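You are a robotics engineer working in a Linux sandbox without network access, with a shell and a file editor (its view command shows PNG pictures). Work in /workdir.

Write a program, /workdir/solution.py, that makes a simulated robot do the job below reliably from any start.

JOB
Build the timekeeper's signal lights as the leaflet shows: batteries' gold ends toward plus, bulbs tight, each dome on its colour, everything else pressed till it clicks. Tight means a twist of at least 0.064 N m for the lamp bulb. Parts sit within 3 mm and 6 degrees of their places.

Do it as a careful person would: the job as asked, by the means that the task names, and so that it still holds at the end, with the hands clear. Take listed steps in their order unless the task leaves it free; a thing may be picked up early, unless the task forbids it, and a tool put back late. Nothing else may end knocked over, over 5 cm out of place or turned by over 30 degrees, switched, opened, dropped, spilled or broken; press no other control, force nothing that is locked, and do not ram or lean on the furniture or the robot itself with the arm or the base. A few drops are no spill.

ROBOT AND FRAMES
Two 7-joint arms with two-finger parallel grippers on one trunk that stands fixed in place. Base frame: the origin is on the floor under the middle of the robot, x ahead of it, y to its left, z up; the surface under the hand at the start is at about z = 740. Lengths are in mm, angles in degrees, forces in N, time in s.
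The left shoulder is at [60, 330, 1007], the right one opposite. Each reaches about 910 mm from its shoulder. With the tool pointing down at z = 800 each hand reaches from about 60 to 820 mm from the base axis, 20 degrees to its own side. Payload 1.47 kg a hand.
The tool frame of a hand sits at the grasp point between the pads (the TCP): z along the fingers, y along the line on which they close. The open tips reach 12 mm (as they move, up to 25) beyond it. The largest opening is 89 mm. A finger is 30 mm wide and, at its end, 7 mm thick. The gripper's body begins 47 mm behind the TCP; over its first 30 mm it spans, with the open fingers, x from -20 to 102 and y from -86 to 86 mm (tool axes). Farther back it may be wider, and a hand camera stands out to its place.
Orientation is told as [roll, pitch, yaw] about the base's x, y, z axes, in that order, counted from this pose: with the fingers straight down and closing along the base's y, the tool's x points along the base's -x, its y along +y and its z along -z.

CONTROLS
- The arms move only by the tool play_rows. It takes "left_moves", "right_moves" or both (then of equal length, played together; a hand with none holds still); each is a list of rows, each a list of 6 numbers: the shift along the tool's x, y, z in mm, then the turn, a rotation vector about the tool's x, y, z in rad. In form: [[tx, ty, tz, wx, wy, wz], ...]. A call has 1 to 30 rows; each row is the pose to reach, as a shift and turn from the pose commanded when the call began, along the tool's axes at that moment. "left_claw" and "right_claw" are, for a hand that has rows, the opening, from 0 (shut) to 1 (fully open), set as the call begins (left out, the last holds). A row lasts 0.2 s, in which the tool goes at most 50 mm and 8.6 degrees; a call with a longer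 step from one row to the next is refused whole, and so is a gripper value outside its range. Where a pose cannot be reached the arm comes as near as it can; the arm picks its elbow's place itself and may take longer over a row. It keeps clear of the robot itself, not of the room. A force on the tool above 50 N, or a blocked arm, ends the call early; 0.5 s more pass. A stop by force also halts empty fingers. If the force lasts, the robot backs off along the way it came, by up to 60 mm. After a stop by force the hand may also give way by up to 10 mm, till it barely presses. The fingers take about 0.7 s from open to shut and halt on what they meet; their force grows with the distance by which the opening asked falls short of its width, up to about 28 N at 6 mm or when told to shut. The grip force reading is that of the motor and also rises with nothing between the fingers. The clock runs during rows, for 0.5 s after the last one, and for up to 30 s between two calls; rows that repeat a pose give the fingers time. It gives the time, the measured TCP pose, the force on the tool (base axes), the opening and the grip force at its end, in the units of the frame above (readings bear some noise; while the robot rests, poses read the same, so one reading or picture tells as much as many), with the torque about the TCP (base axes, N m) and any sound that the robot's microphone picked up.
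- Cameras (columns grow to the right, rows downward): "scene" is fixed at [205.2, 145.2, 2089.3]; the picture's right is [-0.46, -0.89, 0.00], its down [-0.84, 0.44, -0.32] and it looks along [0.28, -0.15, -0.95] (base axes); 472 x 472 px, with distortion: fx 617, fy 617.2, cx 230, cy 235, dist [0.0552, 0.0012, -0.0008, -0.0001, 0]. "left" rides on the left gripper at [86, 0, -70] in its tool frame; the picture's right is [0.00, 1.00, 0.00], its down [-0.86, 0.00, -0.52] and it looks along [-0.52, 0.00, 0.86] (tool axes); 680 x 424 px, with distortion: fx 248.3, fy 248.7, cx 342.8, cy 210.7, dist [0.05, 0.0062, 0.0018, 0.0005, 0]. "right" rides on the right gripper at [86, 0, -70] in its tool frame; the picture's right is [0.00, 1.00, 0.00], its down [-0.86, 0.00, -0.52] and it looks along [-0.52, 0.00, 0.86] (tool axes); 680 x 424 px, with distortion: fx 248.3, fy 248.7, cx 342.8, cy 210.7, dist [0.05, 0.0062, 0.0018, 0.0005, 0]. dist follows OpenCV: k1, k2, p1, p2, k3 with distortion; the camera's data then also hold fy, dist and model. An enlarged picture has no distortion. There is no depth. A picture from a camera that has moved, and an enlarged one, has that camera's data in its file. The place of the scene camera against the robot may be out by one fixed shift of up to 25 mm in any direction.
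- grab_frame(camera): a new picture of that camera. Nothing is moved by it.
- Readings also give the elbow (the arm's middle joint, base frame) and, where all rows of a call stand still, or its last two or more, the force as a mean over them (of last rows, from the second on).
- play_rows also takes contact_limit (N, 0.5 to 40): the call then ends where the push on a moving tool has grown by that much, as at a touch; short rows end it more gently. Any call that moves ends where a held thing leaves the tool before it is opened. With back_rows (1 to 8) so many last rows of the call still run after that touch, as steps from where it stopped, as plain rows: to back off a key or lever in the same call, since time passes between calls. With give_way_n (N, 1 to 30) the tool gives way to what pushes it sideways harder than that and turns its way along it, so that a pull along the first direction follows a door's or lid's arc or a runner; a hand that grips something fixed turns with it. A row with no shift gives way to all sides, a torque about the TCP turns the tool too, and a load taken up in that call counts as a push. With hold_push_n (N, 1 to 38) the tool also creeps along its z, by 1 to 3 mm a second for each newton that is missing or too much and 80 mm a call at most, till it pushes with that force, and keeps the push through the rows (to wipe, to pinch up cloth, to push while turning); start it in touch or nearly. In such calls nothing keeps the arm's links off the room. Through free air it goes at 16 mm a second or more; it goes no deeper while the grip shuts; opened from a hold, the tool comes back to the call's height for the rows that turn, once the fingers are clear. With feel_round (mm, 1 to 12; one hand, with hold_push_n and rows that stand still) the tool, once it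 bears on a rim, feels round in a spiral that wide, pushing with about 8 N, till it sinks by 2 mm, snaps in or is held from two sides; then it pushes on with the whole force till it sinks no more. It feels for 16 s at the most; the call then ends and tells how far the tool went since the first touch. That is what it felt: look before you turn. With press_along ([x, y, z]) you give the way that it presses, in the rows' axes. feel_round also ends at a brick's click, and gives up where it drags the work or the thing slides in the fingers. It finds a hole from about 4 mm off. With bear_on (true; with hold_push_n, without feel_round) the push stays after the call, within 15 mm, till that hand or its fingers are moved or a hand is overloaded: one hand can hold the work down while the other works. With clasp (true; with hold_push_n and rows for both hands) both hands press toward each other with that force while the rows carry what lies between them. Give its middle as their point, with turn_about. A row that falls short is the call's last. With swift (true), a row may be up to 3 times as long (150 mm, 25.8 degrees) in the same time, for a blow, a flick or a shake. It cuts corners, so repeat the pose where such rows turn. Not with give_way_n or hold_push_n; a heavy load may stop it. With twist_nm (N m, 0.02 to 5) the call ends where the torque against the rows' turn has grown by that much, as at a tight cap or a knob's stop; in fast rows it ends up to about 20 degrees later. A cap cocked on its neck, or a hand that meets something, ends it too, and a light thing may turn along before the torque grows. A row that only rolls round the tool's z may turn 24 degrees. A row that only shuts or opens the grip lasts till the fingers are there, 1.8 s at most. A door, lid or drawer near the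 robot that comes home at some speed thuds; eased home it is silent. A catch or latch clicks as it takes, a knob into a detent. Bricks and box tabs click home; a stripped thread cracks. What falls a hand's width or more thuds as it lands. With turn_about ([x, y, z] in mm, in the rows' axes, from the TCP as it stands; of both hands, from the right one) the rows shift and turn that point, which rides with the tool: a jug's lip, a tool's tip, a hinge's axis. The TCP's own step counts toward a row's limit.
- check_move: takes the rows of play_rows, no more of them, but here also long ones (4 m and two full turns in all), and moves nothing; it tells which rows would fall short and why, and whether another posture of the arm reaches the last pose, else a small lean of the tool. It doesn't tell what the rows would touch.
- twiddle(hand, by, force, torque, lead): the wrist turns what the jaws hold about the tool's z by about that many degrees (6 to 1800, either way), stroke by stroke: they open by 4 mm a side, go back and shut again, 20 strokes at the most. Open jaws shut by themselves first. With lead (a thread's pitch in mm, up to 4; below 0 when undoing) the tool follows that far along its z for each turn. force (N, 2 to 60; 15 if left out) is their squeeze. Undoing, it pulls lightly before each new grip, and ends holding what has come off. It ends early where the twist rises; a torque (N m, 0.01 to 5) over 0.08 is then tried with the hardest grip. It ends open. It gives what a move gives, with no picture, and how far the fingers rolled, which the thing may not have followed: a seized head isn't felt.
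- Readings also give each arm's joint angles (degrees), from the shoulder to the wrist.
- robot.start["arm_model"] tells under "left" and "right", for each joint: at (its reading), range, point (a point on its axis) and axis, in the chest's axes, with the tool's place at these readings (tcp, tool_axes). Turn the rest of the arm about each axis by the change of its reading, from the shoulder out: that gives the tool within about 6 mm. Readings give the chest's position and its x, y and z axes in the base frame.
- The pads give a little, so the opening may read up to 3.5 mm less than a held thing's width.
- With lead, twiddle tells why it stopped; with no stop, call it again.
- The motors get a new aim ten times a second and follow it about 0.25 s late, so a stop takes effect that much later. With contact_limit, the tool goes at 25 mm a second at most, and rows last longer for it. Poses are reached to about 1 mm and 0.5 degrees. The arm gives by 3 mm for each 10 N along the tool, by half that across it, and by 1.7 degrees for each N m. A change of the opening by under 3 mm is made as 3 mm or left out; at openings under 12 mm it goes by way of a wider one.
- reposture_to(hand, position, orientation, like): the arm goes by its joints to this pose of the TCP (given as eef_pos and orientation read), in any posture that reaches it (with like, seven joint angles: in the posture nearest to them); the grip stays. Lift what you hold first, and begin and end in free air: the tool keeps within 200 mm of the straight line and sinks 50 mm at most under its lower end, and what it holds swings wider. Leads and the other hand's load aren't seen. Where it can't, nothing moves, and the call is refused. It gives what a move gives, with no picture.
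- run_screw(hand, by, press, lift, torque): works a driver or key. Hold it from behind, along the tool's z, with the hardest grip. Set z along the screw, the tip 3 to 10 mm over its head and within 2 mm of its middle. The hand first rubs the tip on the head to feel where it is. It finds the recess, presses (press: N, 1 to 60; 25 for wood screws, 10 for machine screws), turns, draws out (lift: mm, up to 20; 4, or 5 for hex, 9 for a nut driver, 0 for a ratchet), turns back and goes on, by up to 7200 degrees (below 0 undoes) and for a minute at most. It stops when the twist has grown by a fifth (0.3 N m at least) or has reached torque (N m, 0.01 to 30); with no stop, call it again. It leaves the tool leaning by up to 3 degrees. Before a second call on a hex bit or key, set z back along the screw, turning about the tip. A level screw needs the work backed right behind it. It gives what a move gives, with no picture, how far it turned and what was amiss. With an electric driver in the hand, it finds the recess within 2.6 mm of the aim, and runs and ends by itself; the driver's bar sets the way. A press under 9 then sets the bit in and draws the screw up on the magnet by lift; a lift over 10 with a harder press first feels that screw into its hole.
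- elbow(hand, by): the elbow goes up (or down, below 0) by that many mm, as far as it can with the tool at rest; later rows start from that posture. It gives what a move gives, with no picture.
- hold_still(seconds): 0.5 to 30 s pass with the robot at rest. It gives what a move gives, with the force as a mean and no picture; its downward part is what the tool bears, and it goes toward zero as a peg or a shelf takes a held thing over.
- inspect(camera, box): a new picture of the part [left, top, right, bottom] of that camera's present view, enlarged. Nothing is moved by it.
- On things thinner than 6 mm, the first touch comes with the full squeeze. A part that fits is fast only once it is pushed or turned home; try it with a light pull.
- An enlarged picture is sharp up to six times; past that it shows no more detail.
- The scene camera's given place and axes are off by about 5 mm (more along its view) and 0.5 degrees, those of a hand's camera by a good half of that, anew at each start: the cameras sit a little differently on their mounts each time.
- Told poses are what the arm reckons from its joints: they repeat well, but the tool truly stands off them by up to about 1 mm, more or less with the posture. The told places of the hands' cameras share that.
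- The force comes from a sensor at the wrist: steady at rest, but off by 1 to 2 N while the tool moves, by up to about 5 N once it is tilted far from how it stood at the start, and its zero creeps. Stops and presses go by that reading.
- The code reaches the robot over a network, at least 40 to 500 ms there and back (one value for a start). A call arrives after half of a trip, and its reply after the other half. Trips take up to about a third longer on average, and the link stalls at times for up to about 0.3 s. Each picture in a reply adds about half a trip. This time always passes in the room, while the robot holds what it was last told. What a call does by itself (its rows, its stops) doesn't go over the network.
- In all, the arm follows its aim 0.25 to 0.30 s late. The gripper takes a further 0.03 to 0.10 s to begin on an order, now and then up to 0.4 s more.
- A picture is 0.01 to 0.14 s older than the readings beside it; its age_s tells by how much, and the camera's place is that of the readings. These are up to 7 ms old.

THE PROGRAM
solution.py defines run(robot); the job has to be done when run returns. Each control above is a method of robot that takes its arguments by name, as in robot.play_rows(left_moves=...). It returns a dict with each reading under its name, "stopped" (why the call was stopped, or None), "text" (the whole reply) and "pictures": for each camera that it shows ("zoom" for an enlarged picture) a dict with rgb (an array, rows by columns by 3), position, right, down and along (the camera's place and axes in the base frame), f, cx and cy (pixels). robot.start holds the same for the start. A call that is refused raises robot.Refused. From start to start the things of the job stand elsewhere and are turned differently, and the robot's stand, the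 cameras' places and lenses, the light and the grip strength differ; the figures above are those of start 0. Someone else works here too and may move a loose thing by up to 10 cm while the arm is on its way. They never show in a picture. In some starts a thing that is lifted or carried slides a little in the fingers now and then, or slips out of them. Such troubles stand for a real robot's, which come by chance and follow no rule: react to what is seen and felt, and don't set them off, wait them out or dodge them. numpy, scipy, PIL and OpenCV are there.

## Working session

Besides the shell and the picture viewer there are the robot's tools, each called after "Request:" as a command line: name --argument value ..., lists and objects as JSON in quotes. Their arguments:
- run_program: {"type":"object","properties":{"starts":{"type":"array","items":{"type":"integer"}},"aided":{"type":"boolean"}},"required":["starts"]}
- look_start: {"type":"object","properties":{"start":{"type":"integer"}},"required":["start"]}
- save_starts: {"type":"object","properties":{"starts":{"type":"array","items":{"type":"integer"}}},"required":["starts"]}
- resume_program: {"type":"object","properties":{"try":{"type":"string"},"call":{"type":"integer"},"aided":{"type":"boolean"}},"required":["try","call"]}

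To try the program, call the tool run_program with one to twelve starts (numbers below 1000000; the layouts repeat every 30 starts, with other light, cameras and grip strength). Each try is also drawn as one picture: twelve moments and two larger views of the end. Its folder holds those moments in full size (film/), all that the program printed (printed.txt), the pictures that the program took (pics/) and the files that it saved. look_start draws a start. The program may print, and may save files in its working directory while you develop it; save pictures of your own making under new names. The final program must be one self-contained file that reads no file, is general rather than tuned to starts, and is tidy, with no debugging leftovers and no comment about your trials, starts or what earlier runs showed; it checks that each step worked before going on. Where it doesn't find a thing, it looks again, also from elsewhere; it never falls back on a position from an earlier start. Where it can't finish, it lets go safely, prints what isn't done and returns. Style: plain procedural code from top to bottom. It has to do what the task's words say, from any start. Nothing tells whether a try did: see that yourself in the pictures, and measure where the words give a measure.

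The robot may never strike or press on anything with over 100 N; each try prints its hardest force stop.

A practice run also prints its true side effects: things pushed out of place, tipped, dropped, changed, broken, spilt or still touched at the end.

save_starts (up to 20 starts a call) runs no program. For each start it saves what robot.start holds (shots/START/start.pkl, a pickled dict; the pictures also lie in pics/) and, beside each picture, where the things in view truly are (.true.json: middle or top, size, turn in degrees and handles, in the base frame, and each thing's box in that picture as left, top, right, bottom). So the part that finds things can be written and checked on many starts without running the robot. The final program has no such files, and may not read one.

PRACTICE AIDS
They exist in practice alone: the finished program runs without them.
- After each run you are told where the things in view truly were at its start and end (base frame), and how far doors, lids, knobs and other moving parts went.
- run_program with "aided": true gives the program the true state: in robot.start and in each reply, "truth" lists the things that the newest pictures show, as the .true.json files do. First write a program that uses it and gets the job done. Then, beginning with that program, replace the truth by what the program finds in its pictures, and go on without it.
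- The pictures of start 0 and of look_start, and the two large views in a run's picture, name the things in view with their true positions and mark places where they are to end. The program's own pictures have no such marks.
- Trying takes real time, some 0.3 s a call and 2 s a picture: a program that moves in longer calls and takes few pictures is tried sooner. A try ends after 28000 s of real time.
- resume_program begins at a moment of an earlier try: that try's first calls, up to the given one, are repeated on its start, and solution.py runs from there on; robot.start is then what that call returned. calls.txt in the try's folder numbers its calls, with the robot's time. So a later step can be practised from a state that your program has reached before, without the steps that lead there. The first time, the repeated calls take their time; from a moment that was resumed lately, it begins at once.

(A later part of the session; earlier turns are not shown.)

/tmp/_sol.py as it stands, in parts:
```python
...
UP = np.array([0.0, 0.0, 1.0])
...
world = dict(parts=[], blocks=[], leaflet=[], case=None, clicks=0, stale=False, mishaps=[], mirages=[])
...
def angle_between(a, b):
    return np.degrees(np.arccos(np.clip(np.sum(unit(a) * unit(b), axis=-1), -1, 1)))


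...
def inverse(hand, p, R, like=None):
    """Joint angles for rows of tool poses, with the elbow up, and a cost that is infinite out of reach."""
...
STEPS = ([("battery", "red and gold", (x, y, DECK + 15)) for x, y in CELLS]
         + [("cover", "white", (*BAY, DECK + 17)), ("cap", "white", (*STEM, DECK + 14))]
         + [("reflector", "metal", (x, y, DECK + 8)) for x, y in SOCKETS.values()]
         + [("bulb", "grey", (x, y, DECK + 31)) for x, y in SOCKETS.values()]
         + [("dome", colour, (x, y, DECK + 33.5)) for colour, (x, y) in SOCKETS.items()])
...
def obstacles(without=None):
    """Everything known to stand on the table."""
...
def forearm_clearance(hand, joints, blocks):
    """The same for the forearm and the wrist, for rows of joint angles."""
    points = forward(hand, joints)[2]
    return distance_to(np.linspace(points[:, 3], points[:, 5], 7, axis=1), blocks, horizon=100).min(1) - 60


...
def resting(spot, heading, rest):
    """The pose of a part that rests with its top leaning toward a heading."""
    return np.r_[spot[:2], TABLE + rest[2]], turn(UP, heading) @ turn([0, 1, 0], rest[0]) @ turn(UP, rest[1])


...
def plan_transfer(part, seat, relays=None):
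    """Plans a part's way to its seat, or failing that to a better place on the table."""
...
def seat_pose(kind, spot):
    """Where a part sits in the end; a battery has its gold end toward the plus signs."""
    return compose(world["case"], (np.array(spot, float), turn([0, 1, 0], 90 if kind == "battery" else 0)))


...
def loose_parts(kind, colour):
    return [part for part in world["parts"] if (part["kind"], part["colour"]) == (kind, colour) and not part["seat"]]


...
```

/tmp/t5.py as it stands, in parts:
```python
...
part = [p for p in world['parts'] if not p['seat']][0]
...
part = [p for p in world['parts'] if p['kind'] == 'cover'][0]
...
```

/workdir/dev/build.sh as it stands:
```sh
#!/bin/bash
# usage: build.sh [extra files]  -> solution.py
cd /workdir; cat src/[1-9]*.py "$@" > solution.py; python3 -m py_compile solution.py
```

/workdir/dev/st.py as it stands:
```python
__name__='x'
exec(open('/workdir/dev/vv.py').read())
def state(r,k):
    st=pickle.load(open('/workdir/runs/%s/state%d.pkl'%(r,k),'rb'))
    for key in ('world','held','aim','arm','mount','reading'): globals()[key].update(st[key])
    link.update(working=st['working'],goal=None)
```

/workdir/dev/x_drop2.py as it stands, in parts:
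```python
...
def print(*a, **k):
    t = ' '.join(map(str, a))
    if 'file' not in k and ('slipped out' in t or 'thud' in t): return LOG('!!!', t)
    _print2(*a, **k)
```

```bash
cd /workdir; cat dev/x_res2037.py dev/x_drop2.py; grep -n "STEP\|!!!\|PLAN" runs/047_start1008/log.txt | cut -c1-170 | sed -n 1,90p
```

```text
import types
def run(robot):
    st = pickle.load(open('/workdir/shots/2037/start.pkl', 'rb'))
    begin(types.SimpleNamespace(start=st)); link['robot'] = robot
    reading.update({k: v for k, v in robot.start.items() if k.startswith(HANDS)})
    for h in HANDS: aim[h] = tool_pose(h)
    world['case'] = (np.array([572., 33, 0]), turn(UP, -90))
    world['parts'] = [dict(kind=k, colour=c, seat=s, pose=seat_pose(k, s), presses=0, score=1) for k, c, s in STEPS[:10]]
    get_bearings()
    for step in STEPS[10:]: carry_out(*step)
    finish()

# drop injection with a tilt: parts are let go once, turned about the jaws' axis, 50 to 110 mm over where they lay
def inject(probability):
    done, state = set(), {}
    def after(r, b, part, plan):
        rng = state.setdefault('rng', np.random.default_rng(int(abs(world['case'][0][0] * 1000 + part['pose'][0][1] * 77))))
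        if DEV['step'] in done: return
        done.add(DEV['step'])
        if rng.random() > probability: return
        hand = plan['hand']; p, R = aim[hand]
        for _ in range(12):
            more, pitch = rng.choice([0, 15, 40, 60]), rng.uniform(25, 85) * rng.choice([-1, 1])
            q, S = p + UP * more, R @ turn([0, 1, 0], pitch)
            here = np.array(reading[hand + '_joint angles'], float)
            j, c = inverse(hand, q[None], S[None], here)
            if np.isfinite(c[0]) and clearance(q[None], S[None], riding_points(hand), obstacles())[0] > 12 and np.abs(j[0] - here).max() < 100: break
        else: return
        move(hand, (q, R), step=12, rest=0); move(hand, (q, S), step=12, rest=1)
        play(hand, [raised(aim[hand], 3 * k) for k in range(1, 5)], width_of(part) + 8)
        move(hand, raised(aim[hand], 30), step=12)
        play(hand, [aim[hand]] * 3, 0)
        print('DROP', part['kind'], '%d mm pitch %.0f' % (50 + more, pitch))
        check_grip(hand)
    _wrap('take', None, after)
inject(0.6)
_print2 = print
def print(*a, **k):
    t = ' '.join(map(str, a))
    if 'file' not in k and ('slipped out' in t or 'thud' in t): return LOG('!!!', t)
    _print2(*a, **k)
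24:STEP 0 battery red and gold call 32 real 147
28:  PLAN battery [702.8 126.7 752.8] cost 16 left to_seat True lean 0/0 [379.7   5.7 793. ]
44:!!!   [48] after ['heard: thud']
47:!!! DROP battery 110 mm pitch 63
48:!!! Setback: the battery has slipped out
66:  PLAN battery [597.5 -45.6 752.7] cost 17 left to_seat True lean 0/0 [380.5   6.6 793. ]
118:STEP 1 battery red and gold call 98 real 297
122:  PLAN battery [749.2  95.6 752.9] cost inf left to_seat True lean 105/105 [383.8 -48.4 793. ]
136:!!! pluck battery True
141:  PLAN battery [391.7 159.9 752.7] cost 18 right to_seat True lean 0/0 [383.8 -48.4 793. ]
195:STEP 2 cover white call 146 real 390
199:  PLAN cover [526.8 315.9 756.6] cost 8 left to_seat True lean 0/0 [380.9 -21.1 795. ]
217:!!! DROP cover 50 mm pitch 51
218:!!! Setback: the cover has slipped out
235:  PLAN cover [536.3 253.6 756.5] cost 8 left to_seat True lean 0/0 [382.5 -20.7 795. ]
287:STEP 3 cap white call 211 real 511
291:  PLAN cap [559.4  34.2 749.6] cost 7 right to_seat True lean 0/0 [ 390.5 -144.9  792. ]
338:STEP 4 reflector metal call 237 real 562
342:  PLAN reflector [ 740.5 -286.   747.9] cost 9 right to_seat True lean 0/0 [456.5  16.1 786. ]
387:STEP 5 reflector metal call 260 real 606
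391:  PLAN reflector [ 606.  -123.9  747.9] cost 9 right to_seat True lean 0/0 [461.7 -66.7 786. ]
406:!!! DROP reflector 65 mm pitch 46
407:!!! Setback: the reflector has slipped out
425:  PLAN reflector [ 688.9 -395.8  747.9] cost 9 right to_seat True lean 0/0 [464.  -64.6 786. ]
470:STEP 6 reflector metal call 316 real 710
474:  PLAN reflector [635.9 -16.1 748.1] cost 580 right to_seat False lean 30/60 [650.  250.  760.5]
489:!!! DROP reflector 90 mm pitch 40
490:!!! Setback: the reflector has slipped out
507:  PLAN reflector [620.   44.9 748.1] cost 580 left to_seat False lean 30/60 [650.  250.  760.5]
545:  PLAN reflector [649.6 250.5 759.7] cost 535 left to_seat False lean 1/0 [600.  -60.  760.5]
575:  PLAN reflector [601.3 -61.1 760. ] cost 536 right to_seat False lean 2/0 [600.  -60.  760.5]
609:  PLAN reflector [601.2 -59.8 759.8] cost 535 right to_seat False lean 1/0 [600.  -60.  760.5]
636:!!! Setback: no grip takes the reflector to its seat
641:  PLAN reflector [602.  -61.3 759.5] cost 535 left to_seat False lean 1/0 [600.  -60.  760.5]
678:  PLAN reflector [601.5 -60.5 759.9] cost 536 left to_seat False lean 2/0 [600.  -60.  760.5]
708:  PLAN reflector [600.9 -60.8 760. ] cost 536 left to_seat False lean 1/0 [600.  -60.  760.5]
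738:  PLAN reflector [600.6 -61.2 759.9] cost 536 left to_seat False lean 2/0 [600.  -60.  760.5]
766:!!! Setback: no grip takes the reflector to its seat
771:  PLAN reflector [601.  -61.1 760.1] cost 541 left to_seat False lean 1/0 [600.  -60.  760.5]
811:  PLAN reflector [601.3 -60.6 759.1] cost 535 right to_seat False lean 0/0 [600.  -60.  760.5]
844:  PLAN reflector [603.  -57.4 759. ] cost 535 right to_seat False lean 0/0 [600.  -60.  760.5]
875:  PLAN reflector [601.6 -60.2 759.1] cost 535 right to_seat False lean 0/0 [600.  -60.  760.5]
902:!!! Setback: no grip takes the reflector to its seat
907:  PLAN reflector [602.3 -59.  759.4] cost 535 left to_seat False lean 0/0 [600.  -60.  760.5]
943:  PLAN reflector [599.1 -58.2 759.5] cost 535 left to_seat False lean 1/0 [600.  -60.  760.5]
973:  PLAN reflector [603.3 -63.  759.3] cost 535 left to_seat False lean 1/0 [600.  -60.  760.5]
982:!!! Setback: the reflector has slipped out
1044:!!! Setback: no loose reflector shows on the case
1054:  PLAN reflector [525.4  16.  760.3] cost 595 right to_seat False lean 30/0 [600.  -50.  760.5]
1088:  PLAN reflector [596.9 -48.2 759.5] cost 109 left to_seat False lean 60/30 [600. 260. 748.]
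1125:  PLAN reflector [601.6 259.5 747.9] cost 9 left to_seat True lean 0/0 [ 469.  -147.7  786. ]
1173:STEP 7 bulb grey call 789 real 2069
1178:  PLAN bulb [ 598.4 -387.7  751.6] cost 53 right to_seat True lean 16/60 [457.1  16.  809. ]
1244:STEP 8 bulb grey call 834 real 2205
1250:  PLAN bulb [ 677.2 -174.2  751.6] cost 53 right to_seat True lean 16/60 [462.8 -66.6 809. ]
1265:!!! DROP bulb 50 mm pitch -28
1266:!!! Setback: the bulb has slipped out
1283:  PLAN bulb [ 608.  -214.5  751.6] cost 104 right to_seat False lean 1/1 [ 610.  -390.   751.6]
1318:  PLAN bulb [ 631.2 -387.4  751.6] cost 50 right to_seat True lean 61/15 [464.5 -65.  809. ]
1374:STEP 9 bulb grey call 921 real 2403
1381:  PLAN bulb [ 741.9 -159.7  751.6] cost 90 right to_seat True lean 21/60 [ 468.2 -148.   809. ]
1394:!!!   [937] after ['heard: thud']
1397:!!! DROP bulb 110 mm pitch -75
1398:!!! Setback: the bulb has slipped out
1417:  PLAN bulb [ 591.7 -111.   751.6] cost 58 right to_seat True lean 16/60 [ 470.8 -147.1  809. ]
1465:STEP 10 dome green call 996 real 2541
1471:  PLAN dome [724.1 -45.2 767. ] cost 68 left to_seat True lean 45/45 [456.8  15.9 811.5]
1527:STEP 11 dome amber call 1032 real 2592
1531:  PLAN dome [710.4  38.6 766.9] cost 71 right to_seat True lean 33/60 [463.7 -66.2 811.5]
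1549:!!! DROP dome 90 mm pitch -67
1550:!!! Setback: the dome has slipped out
1569:  PLAN dome [622.6  86.  773.9] cost 109 left to_seat False lean 60/30 [620.  270.  766.8]
1598:  PLAN dome [611.2 277.8 766.8] cost 36 right to_seat True lean 60/30 [464.3 -65.5 811.5]
1608:!!! Setback: the fingers did not get down beside the dome
1623:  PLAN dome [612.2 277.3 766.9] cost 46 right to_seat True lean 60/30 [464.6 -65.6 811.5]
1634:!!! Setback: the fingers did not get down beside the dome
1657:  PLAN dome [612.  277.4 766.8] cost 51 right to_seat True lean 30/60 [464.6 -65.7 811.5]
1758:STEP 12 dome red call 1209 real 2861
1764:  PLAN dome [793.6 245.  766.7] cost 91 left to_seat False lean 15/15 [660.  420.  766.8]
1777:!!!   [1224] after ['heard: thud']
1780:!!! DROP dome 110 mm pitch -67
1781:!!! Setback: the dome has slipped out
1800:  PLAN dome [753.8 444.8 766.7] cost 40 left to_seat True lean 60/30 [ 470.2 -148.   811.5]
1860:!!! end clock 2459 real 2985
```

```bash
cd /workdir; cat > dev/t_chain.py <<'E'
exec(open('/workdir/dev/st.py').read())
def chain(part,seat):
    out=[]
    for relays in range(4):
        t0=time.time(); plan=plan_transfer(part,seat,relays)
        out.append('%s %.0f %s t%d (%.0fs)'%(plan['hand'][0],plan['cost'],'SEAT' if plan['to_seat'] else plan['goal'][0][:2],angle_between(plan['goal'][1][:,2],UP),time.time()-t0))
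        if plan['to_seat'] or not np.isfinite(plan['cost']): break
        part['pose']=plan['goal']
    return out
state('047_start1008',6); world['mishaps']=[]
kind,col,spot=STEPS[6]; part=loose_parts(kind,col)[0]
for pose in (resting(np.array([620,45.]),0,(180,0,8)),resting(np.array([600,-60.]),0,(90,0,20.5)),resting(np.array([600,-60.]),90,(90,0,20.5)),resting(np.array([600,-60.]),225,(90,0,20.5))):
    part['pose']=pose; print(chain(part,seat_pose(kind,spot)),flush=True)
E
time python dev/t_chain.py; cat /tmp/bash_jobs.1000/31766bc25d68/stdout | tail -6
```

```text
['l 194 [650. 250.] t89 (15s)', 'l 102 [650. 250.] t0 (14s)', 'l 9 SEAT t0 (2s)']
['l 146 [650. 250.] t89 (14s)', 'l 101 [650. 250.] t0 (15s)', 'l 9 SEAT t0 (2s)']
['l 108 [650. 250.] t0 (16s)', 'l 9 SEAT t0 (2s)']
['l 145 [650. 250.] t89 (16s)', 'l 100 [650. 250.] t0 (16s)', 'l 9 SEAT t0 (2s)']
        c=np.clip(c,0,[im.shape[1]-2*h,im.shape[0]-2*h]); im=im[c[1]:c[1]+2*h,c[0]:c[0]+2*h]
    return im
2
036_start2004 [(11, 'dome', 37.0, 52.0)]
036_start2005 [(10, 'dome', 36.0, 43.0)]
041_start2026 [(11, 'dome', 37.0, 45.0)]
real	1m54.506s
user	1m12.976s
sys	0m6.254s
```

```bash
cd /workdir; ls runs/044_start2034 | head; sed -n 1,6p runs/044_start2034/calls.txt | cut -c1-250; grep -c leant runs/044*/calls.txt runs/036_start2008/calls.txt; sleep 200; cat /tmp/bash_jobs.1000/31766bc25d68/stdout | tail -6
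```

```text
calls.txt
film
film.png
pics
printed.txt
solution.py
1 3.9 s reposture_to
2 7.8 s reposture_to
3 10.1 s reposture_to
4 10.2 s inspect
5 12.5 s reposture_to
6 12.5 s inspect
runs/044_start2034/calls.txt:0
runs/044_start2035/calls.txt:0
runs/044_start2036/calls.txt:0
runs/044_start2037/calls.txt:0
runs/044_start2038/calls.txt:0
runs/044_start2039/calls.txt:0
runs/044_start2040/calls.txt:0
runs/044_start2041/calls.txt:0
runs/044_start2042/calls.txt:0
runs/044_start2043/calls.txt:0
runs/044_start2044/calls.txt:0
runs/044_start2045/calls.txt:0
runs/036_start2008/calls.txt:0
    return im
2
036_start2004 [(11, 'dome', 37.0, 52.0)]
036_start2005 [(10, 'dome', 36.0, 43.0)]
041_start2026 [(11, 'dome', 37.0, 45.0)]
34
```

```bash
cd /workdir; cat src/50_outline.py src/60_case.py
```

```text
# ---------------------------------------------------------------- colours and outlines

TABLE_GREEN = (0.795, 1.0, 0.88)
MIRRORED_EDGE = 0.15    # what an edge of any colour counts for on a part that looks like its background


def ramp(values, low, high):
    return np.clip((values - low) / (high - low), 0, 1)


def balance_colours(views):
    """Finds each camera's colour cast from the green of the table."""
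    for hand in HANDS:
        pixels = np.vstack([view["rgb"][::4, ::4].reshape(-1, 3) for view in views if view["hand"] == hand]) + 1.0
        ratios = pixels / pixels[:, 1:2]
        greens = ratios[ratios[:, 0] * ratios[:, 2] < 0.87]
        if len(greens) > len(ratios) / 5:
            gains = TABLE_GREEN / np.median(greens, 0)
            balance[hand] = np.float32(gains / gains.prod() ** (1 / 3))


def likeness(view, colour):
    """Per pixel, from 0 to 1, how much it looks like that colour."""
    if "tones" not in view:
        gains = balance[view["hand"]]
        rgb = cv2.GaussianBlur(np.minimum(view["rgb"] * gains, 255 * gains.min()), (0, 0), 0.8)
        r, g, b = np.log(rgb + 12).transpose(2, 0, 1)
        view["tones"] = dict(redness=r - g, blueness=b - g, light=(r + g + b) / 3)
    tones = view["tones"]
    if colour not in tones:
        red, blue, light = tones["redness"], tones["blueness"], tones["light"]
        rules = {
            "green": lambda: ramp(-red, 0.36, 0.56),
            "red": lambda: ramp(red, 0.12, 0.35) * ramp(red + 1.2 * blue, 0.08, 0.28),
            "amber": lambda: ramp(-red - blue, 0.12, 0.3) * ramp(red, -0.12, 0) * ramp(-blue, 0.2, 0.36),
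            "red and gold": lambda: np.maximum(likeness(view, "red"), likeness(view, "amber")),
            "grey": lambda: ramp(red + blue, -0.26, -0.1) * ramp(-np.abs(red - blue), -0.3, -0.16),
            "white": lambda: likeness(view, "grey") * ramp(light, 4.2, 4.9),
            "metal": lambda: ramp(red + blue, -0.34, -0.06) * ramp(red - blue, -0.3, -0.1),
            "blue": lambda: ramp(blue - red, 0.2, 0.3) * ramp(blue, 0.04, 0.12),
            "wood": lambda: ramp(red, 0.08, 0.16) * ramp(-blue, 0.04, 0.12) * ramp(-np.abs(red + blue), -0.26, -0.18),
            "table": lambda: ramp(-red - blue, 0.12, 0.2) * ramp(-np.abs(red + 0.24), -0.22, -0.15),
            "shade": lambda: ramp(-light, -5.6, -3.6),
            "none": lambda: 0 * light,
            "ring": lambda: ramp(np.maximum(red, 0) - blue, -0.1, 0.3),
        }
        tones[colour] = rules[colour]()
    return tones[colour]


def sample(image, pixels):
    """The image's values at these pixels, and zero outside it."""
    pixels = np.asarray(pixels, np.float32)
    grid = pixels.reshape(len(pixels), -1, 2)
    values = cv2.remap(image, grid, None, cv2.INTER_LINEAR, borderMode=cv2.BORDER_CONSTANT, borderValue=0)
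    return values.reshape(pixels.shape[:-1] + image.shape[2:])


def silhouette(view, pose, pieces):
    mask = np.zeros(view["rgb"].shape[:2], np.float32)
    for piece in pieces:
        corners = np.clip(project(view, place(pose, piece)), -5000, 5000)
        cv2.fillConvexPoly(mask, cv2.convexHull(np.round(corners).astype(np.int32)), 1)
    return mask


def unhidden(view):
    """1 where the picture shows the room, 0 where it shows the fingers or ends."""
    if "unhidden" not in view:
        mask = 1 - silhouette(view, view["tool"], hand_pieces(view["opening"])[:4])
        view["unhidden"] = cv2.erode(mask, np.ones((7, 7)), borderType=cv2.BORDER_CONSTANT, borderValue=0)
    return view["unhidden"]


def outline(view, pose, pieces, count=90):
    """Points of a body (in its own frame) that make up its outline, with their outward normals in the picture."""
    hulls, found = [], []
    for piece in pieces:
        pixels = project(view, place(pose, piece))
        order = cv2.convexHull(pixels.astype(np.float32), returnPoints=False)[:, 0]
        sides = pixels[np.roll(order, -1)] - pixels[order]
        hulls.append((piece[order], pixels[order], unit(sides[:, ::-1] * [1, -1]), np.linalg.norm(sides, axis=1)))
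    spacing = sum(hull[3].sum() for hull in hulls) / count
    for hull in hulls:
        corners, _, normals, lengths = hull
        run = np.r_[0, np.cumsum(lengths)]
        at = np.arange(spacing / 2, run[-1], spacing)
        side = np.searchsorted(run, at) - 1
        share = ((at - run[side]) / lengths[side])[:, None]
        points = corners[side] * (1 - share) + corners[(side + 1) % len(corners)] * share
        pixels, free = project(view, place(pose, points)), np.ones(len(at), bool)
        for other in hulls:
            if other is not hull:
                free &= np.sum((pixels[:, None] - other[1]) * other[2], 2).max(1) > 1
        found.append((points[free], normals[side][free]))
    return [np.vstack(x) for x in zip(*found)]


def find_edges(view, pose, pieces, colour, reach, any_edge=0.04, count=90):
    """Looks across a body's outline, that many mm each way, for the edge where its colour ends.

    An edge at which that colour does not end counts by the share any_edge.
    Gives the outline's points that can be seen, their normals, the pixels of the edges,
    the edges' weights from 0 to 1, and the picture's mm per pixel.
    """
    points, normals = outline(view, pose, pieces, count)
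    pixels = project(view, place(pose, points))
    scale = (place(pose, points.mean(0)) - view["pose"][0]) @ view["pose"][1][:, 2] / view["f"]
    seen = sample(unhidden(view), pixels) > 0.99
    points, normals, pixels = points[seen], normals[seen], pixels[seen]
    if not len(points) or scale <= 0:
        return points[:0], normals[:0], pixels[:0], np.zeros(0), 1.0
    wing = max(4, int(2.4 / scale))
    last = max(3, int(2 * reach / scale))
    offsets = np.arange(-last - wing, last + wing + 1) / 2
    lines = pixels[:, None] + offsets[:, None] * normals[:, None]
    if "smooth" not in view:
        view["smooth"] = cv2.GaussianBlur(view["rgb"].astype(np.float32), (0, 0), 0.8)
    rgb, like = sample(view["smooth"], lines), sample(likeness(view, colour), lines)
    at = np.arange(wing, wing + 2 * last + 1)
    sums = np.cumsum(like, 1)
    step = (sums[:, at - 1] - sums[:, at - wing] - sums[:, at + wing] + sums[:, at + 1]) / (wing - 1)
    sharp = np.linalg.norm(rgb[:, at + 2] - rgb[:, at - 2], axis=2)
    strength = (np.clip(step, 0, 1) + any_edge) * sharp * sample(unhidden(view), lines[:, at + wing])
    best = np.argmax(np.sqrt(strength) * (1 - 0.4 * (offsets[at] * 2 / last) ** 2), 1)
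    near = (np.abs(at - wing - best[:, None]) <= 3) * strength ** 2 + 1e-9
    shift = (near * offsets[at]).sum(1) / near.sum(1)
    weights = ramp(strength[np.arange(len(best)), best], 0.6, 4)
    return points, normals, pixels + normals * shift[:, None], weights, scale


def nudged(pose, change, axes):
    """A pose shifted along and turned about these axes, by three lengths and three angles."""
    return pose[0] + axes @ change[:3], Rotation.from_rotvec(axes @ np.radians(change[3:])).as_matrix() @ pose[1]


def fit_outline(views, pose, pieces, colour, freedom, reaches=(6, 4, 2.5, 1.5, 1.2), axes=np.eye(3), any_edge=0.04):
    """Moves a body, by about its freedom in six ways, till its outline lies on the edges in the pictures.

    Gives its pose, the share of the visible outline that lies on edges, and the share that is visible.
    """
    change, freedom = np.zeros(6), np.array(freedom, float)
    for reach in reaches:
        now = nudged(pose, change, axes)
        rows, misses, weights = [], [], []
        for view in views:
            points, normals, edges, weight, scale = find_edges(view, now, pieces, colour, reach, any_edge)
            along = [np.sum((edges - project(view, place(nudged(pose, change + step, axes), points))) * normals, 1)
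                     for step in np.vstack([np.zeros(6), np.eye(6) * 0.1])]
            misses.append(along[0] * scale)
            rows.append((along[0] - along[1:]).T * scale * 10)
            weights.append(weight)
        J, miss, weight = np.vstack(rows), np.concatenate(misses), np.concatenate(weights)
        if len(miss) < 8:
            return pose, 0.0, 0.0
        step = np.zeros(6)
        for _ in range(4):
            trust = 2 * weight / (1 + ((miss - J @ step) / (reach * 0.3)) ** 2) ** 2
            step = np.linalg.solve(J.T @ (J * trust[:, None]) + np.diag(freedom ** -2),
                                   J.T @ (trust * miss) - change * freedom ** -2)
        change += step
    on_edge = weight * ramp(-np.abs(miss - J @ step), -0.6 - scale * 0.8, -0.3 - scale * 0.4)
    whole = sum(len(outline(view, now, pieces)[0]) for view in views)
    return nudged(pose, change, axes), on_edge.mean(), len(miss) / whole


def facing(view, pose):
    """From 1, where a body's top faces the camera, to -1, where its underside does."""
    return unit(view["pose"][0] - pose[0]) @ pose[1][:, 2]


def outlines_of(kind, view, pose):
    """A part shows by its whole body or, where its walls take on the table's colour, by one face."""
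    body, toward = KINDS[kind]["body"], unit(view["pose"][0] - pose[0]) @ pose[1]
    axis = np.abs(pose[1][2]).argmax() if kind == "cover" else 2
    if kind not in ("cover", "reflector") or abs(toward[axis]) < 0.4:
        return [body]
    face = [body[0][body[0][:, axis] * np.sign(toward[axis]) > KINDS[kind]["half"][axis] - 0.5]]
    return [face] if kind == "reflector" and abs(toward[2] * pose[1][2, 2]) > 0.7 else [body, face]


def fit_part(views, part, pose, freedom, **options):
    """Fits a part by whichever of its outlines shows best."""
    if not part["seat"] and (part["kind"] == "reflector" or is_on_case(part)):
        options.setdefault("any_edge", MIRRORED_EDGE)
    return max((fit_outline(views, pose, pieces, part["colour"], freedom, **options)
                for pieces in outlines_of(part["kind"], views[-1], pose)), key=lambda fit: fit[1])


# ---------------------------------------------------------------- finding the case

RINGS = [lathe((DECK, 31.7)) + [x, y, 0] for x, y in SOCKETS.values()]
CHART = np.stack(np.meshgrid(np.arange(150.0, 1050, 2), np.arange(-700.0, 700, 2), indexing="ij"), -1)


def charted(view, image, height):
    """A picture's values on a level plane over the table, in cells of 2 mm."""
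    pixels = project(view, np.dstack([CHART, np.full(CHART.shape[:2], height)]))
    return sample(image * unhidden(view), pixels)


def ring_kernel(inner, outer):
    radius = np.hypot(*np.mgrid[-40:41:2, -40:41:2])
    band = ((radius >= inner) & (radius <= outer)).astype(np.float32)
    return band / band.sum()


def find_case(views):
    """The case's rough pose, from where its three coloured rings line up; None if they do nowhere."""
    kernel = ring_kernel(27.5, 32) - ring_kernel(13, 24) * 0.7 - ring_kernel(35, 39) * 0.7
    scores = {colour: np.max([cv2.filter2D(charted(view, likeness(view, colour), DECK), -1, kernel)
                              for view in views], 0) for colour in SOCKETS}
    best = 0.6, None
    for yaw in range(0, 360, 2):
        axes, total = turn(UP, yaw), 0
        for colour, (x, y) in SOCKETS.items():
            shift = np.round(axes[:2, :2] @ [x, y] / 2).astype(int)
            total = total + np.roll(scores[colour], -shift, (0, 1))
        if total.max() > best[0]:
            best = total.max(), (np.r_[CHART[np.unravel_index(total.argmax(), total.shape)], 0], axes)
    return best[1]


def fit_case(views, pose, reaches=(4, 2.5, 1.5, 1.2)):
    return fit_outline(views, pose, RINGS, "ring", (20, 20, 0.01, 0.001, 0.001, 5), reaches)


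def calibrate(views):
    """Corrects the places of the hands' cameras so that all these views agree on the rings."""
    sightings = []
    for view in views:
        pose = fit_outline([view], world["case"], RINGS, "ring", (20, 20, 5, 0.001, 0.001, 5), (9, 6, 4, 2.5, 1.5))[0]
        sightings.append((view,) + find_edges(view, pose, RINGS, "ring", 1.2, count=150))

    def unpack(x):
        return nudged(world["case"], np.r_[x[:2], 0, 0, 0, x[2]], np.eye(3)), dict(zip(HANDS, x[4:16].reshape(2, 6)))

    def misses(x):
        case, mounts = unpack(x)
        rows = [x[4:16] / np.tile([3, 3, 3, 0.35, 0.35, 0.35], 2), x[3:4] / 0.3, x[16:] / 0.3]
        for (view, points, normals, edges, weights, scale), slack in zip(sightings, x[16:].reshape(-1, 3)):
            pixels = project(corrected(view, mounts[view["hand"]]), place(case, points) + slack)
            miss = np.sum((edges - pixels) * normals, 1) * scale - x[3]
            rows.append(weights * np.arctan(miss / 1.5) * 4)
        return np.concatenate(rows)

    fit = least_squares(misses, np.zeros(16 + 3 * len(views)), loss="soft_l1", f_scale=2)
    world["case"], mounts = unpack(fit.x)
    mount.update(mounts)
    return fit
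```

```bash
cd /workdir; cat > /tmp/t.py <<'E'
exec(open('/workdir/dev/st.py').read())
for r,k in (('036_start2008',12),('036_start2008',11),('037_start51',10),('037_start51',11),('037_start51',9)):
    state(r,k); world['mishaps']=[]; world.setdefault('leaflet',[])
    kind,col,spot=STEPS[k]
    for part in loose_parts(kind,col):
        plan=plan_transfer(part,seat_pose(kind,spot)); h=plan['hand']
        print(r,k,h,'%.0f'%plan['cost'],[forearm_clearance(h,inverse(h,plan[x][0][None],plan[x][1][None])[0],obstacles()) for x in ('take','give')])
E
python /tmp/t.py; dev/build.sh dev/hook.py
```

```text
036_start2008 12 left 43 [array([165.79]), array([225.27])]
036_start2008 11 right 44 [array([128.41]), array([251.56])]
Traceback (most recent call last):
  File "/tmp/t.py", line 3, in <module>
    state(r,k); world['mishaps']=[]; world.setdefault('leaflet',[])
    ~~~~~^^^^^
  File "<string>", line 4, in state
FileNotFoundError: [Errno 2] No such file or directory: '/workdir/runs/037_start51/state10.pkl'
```

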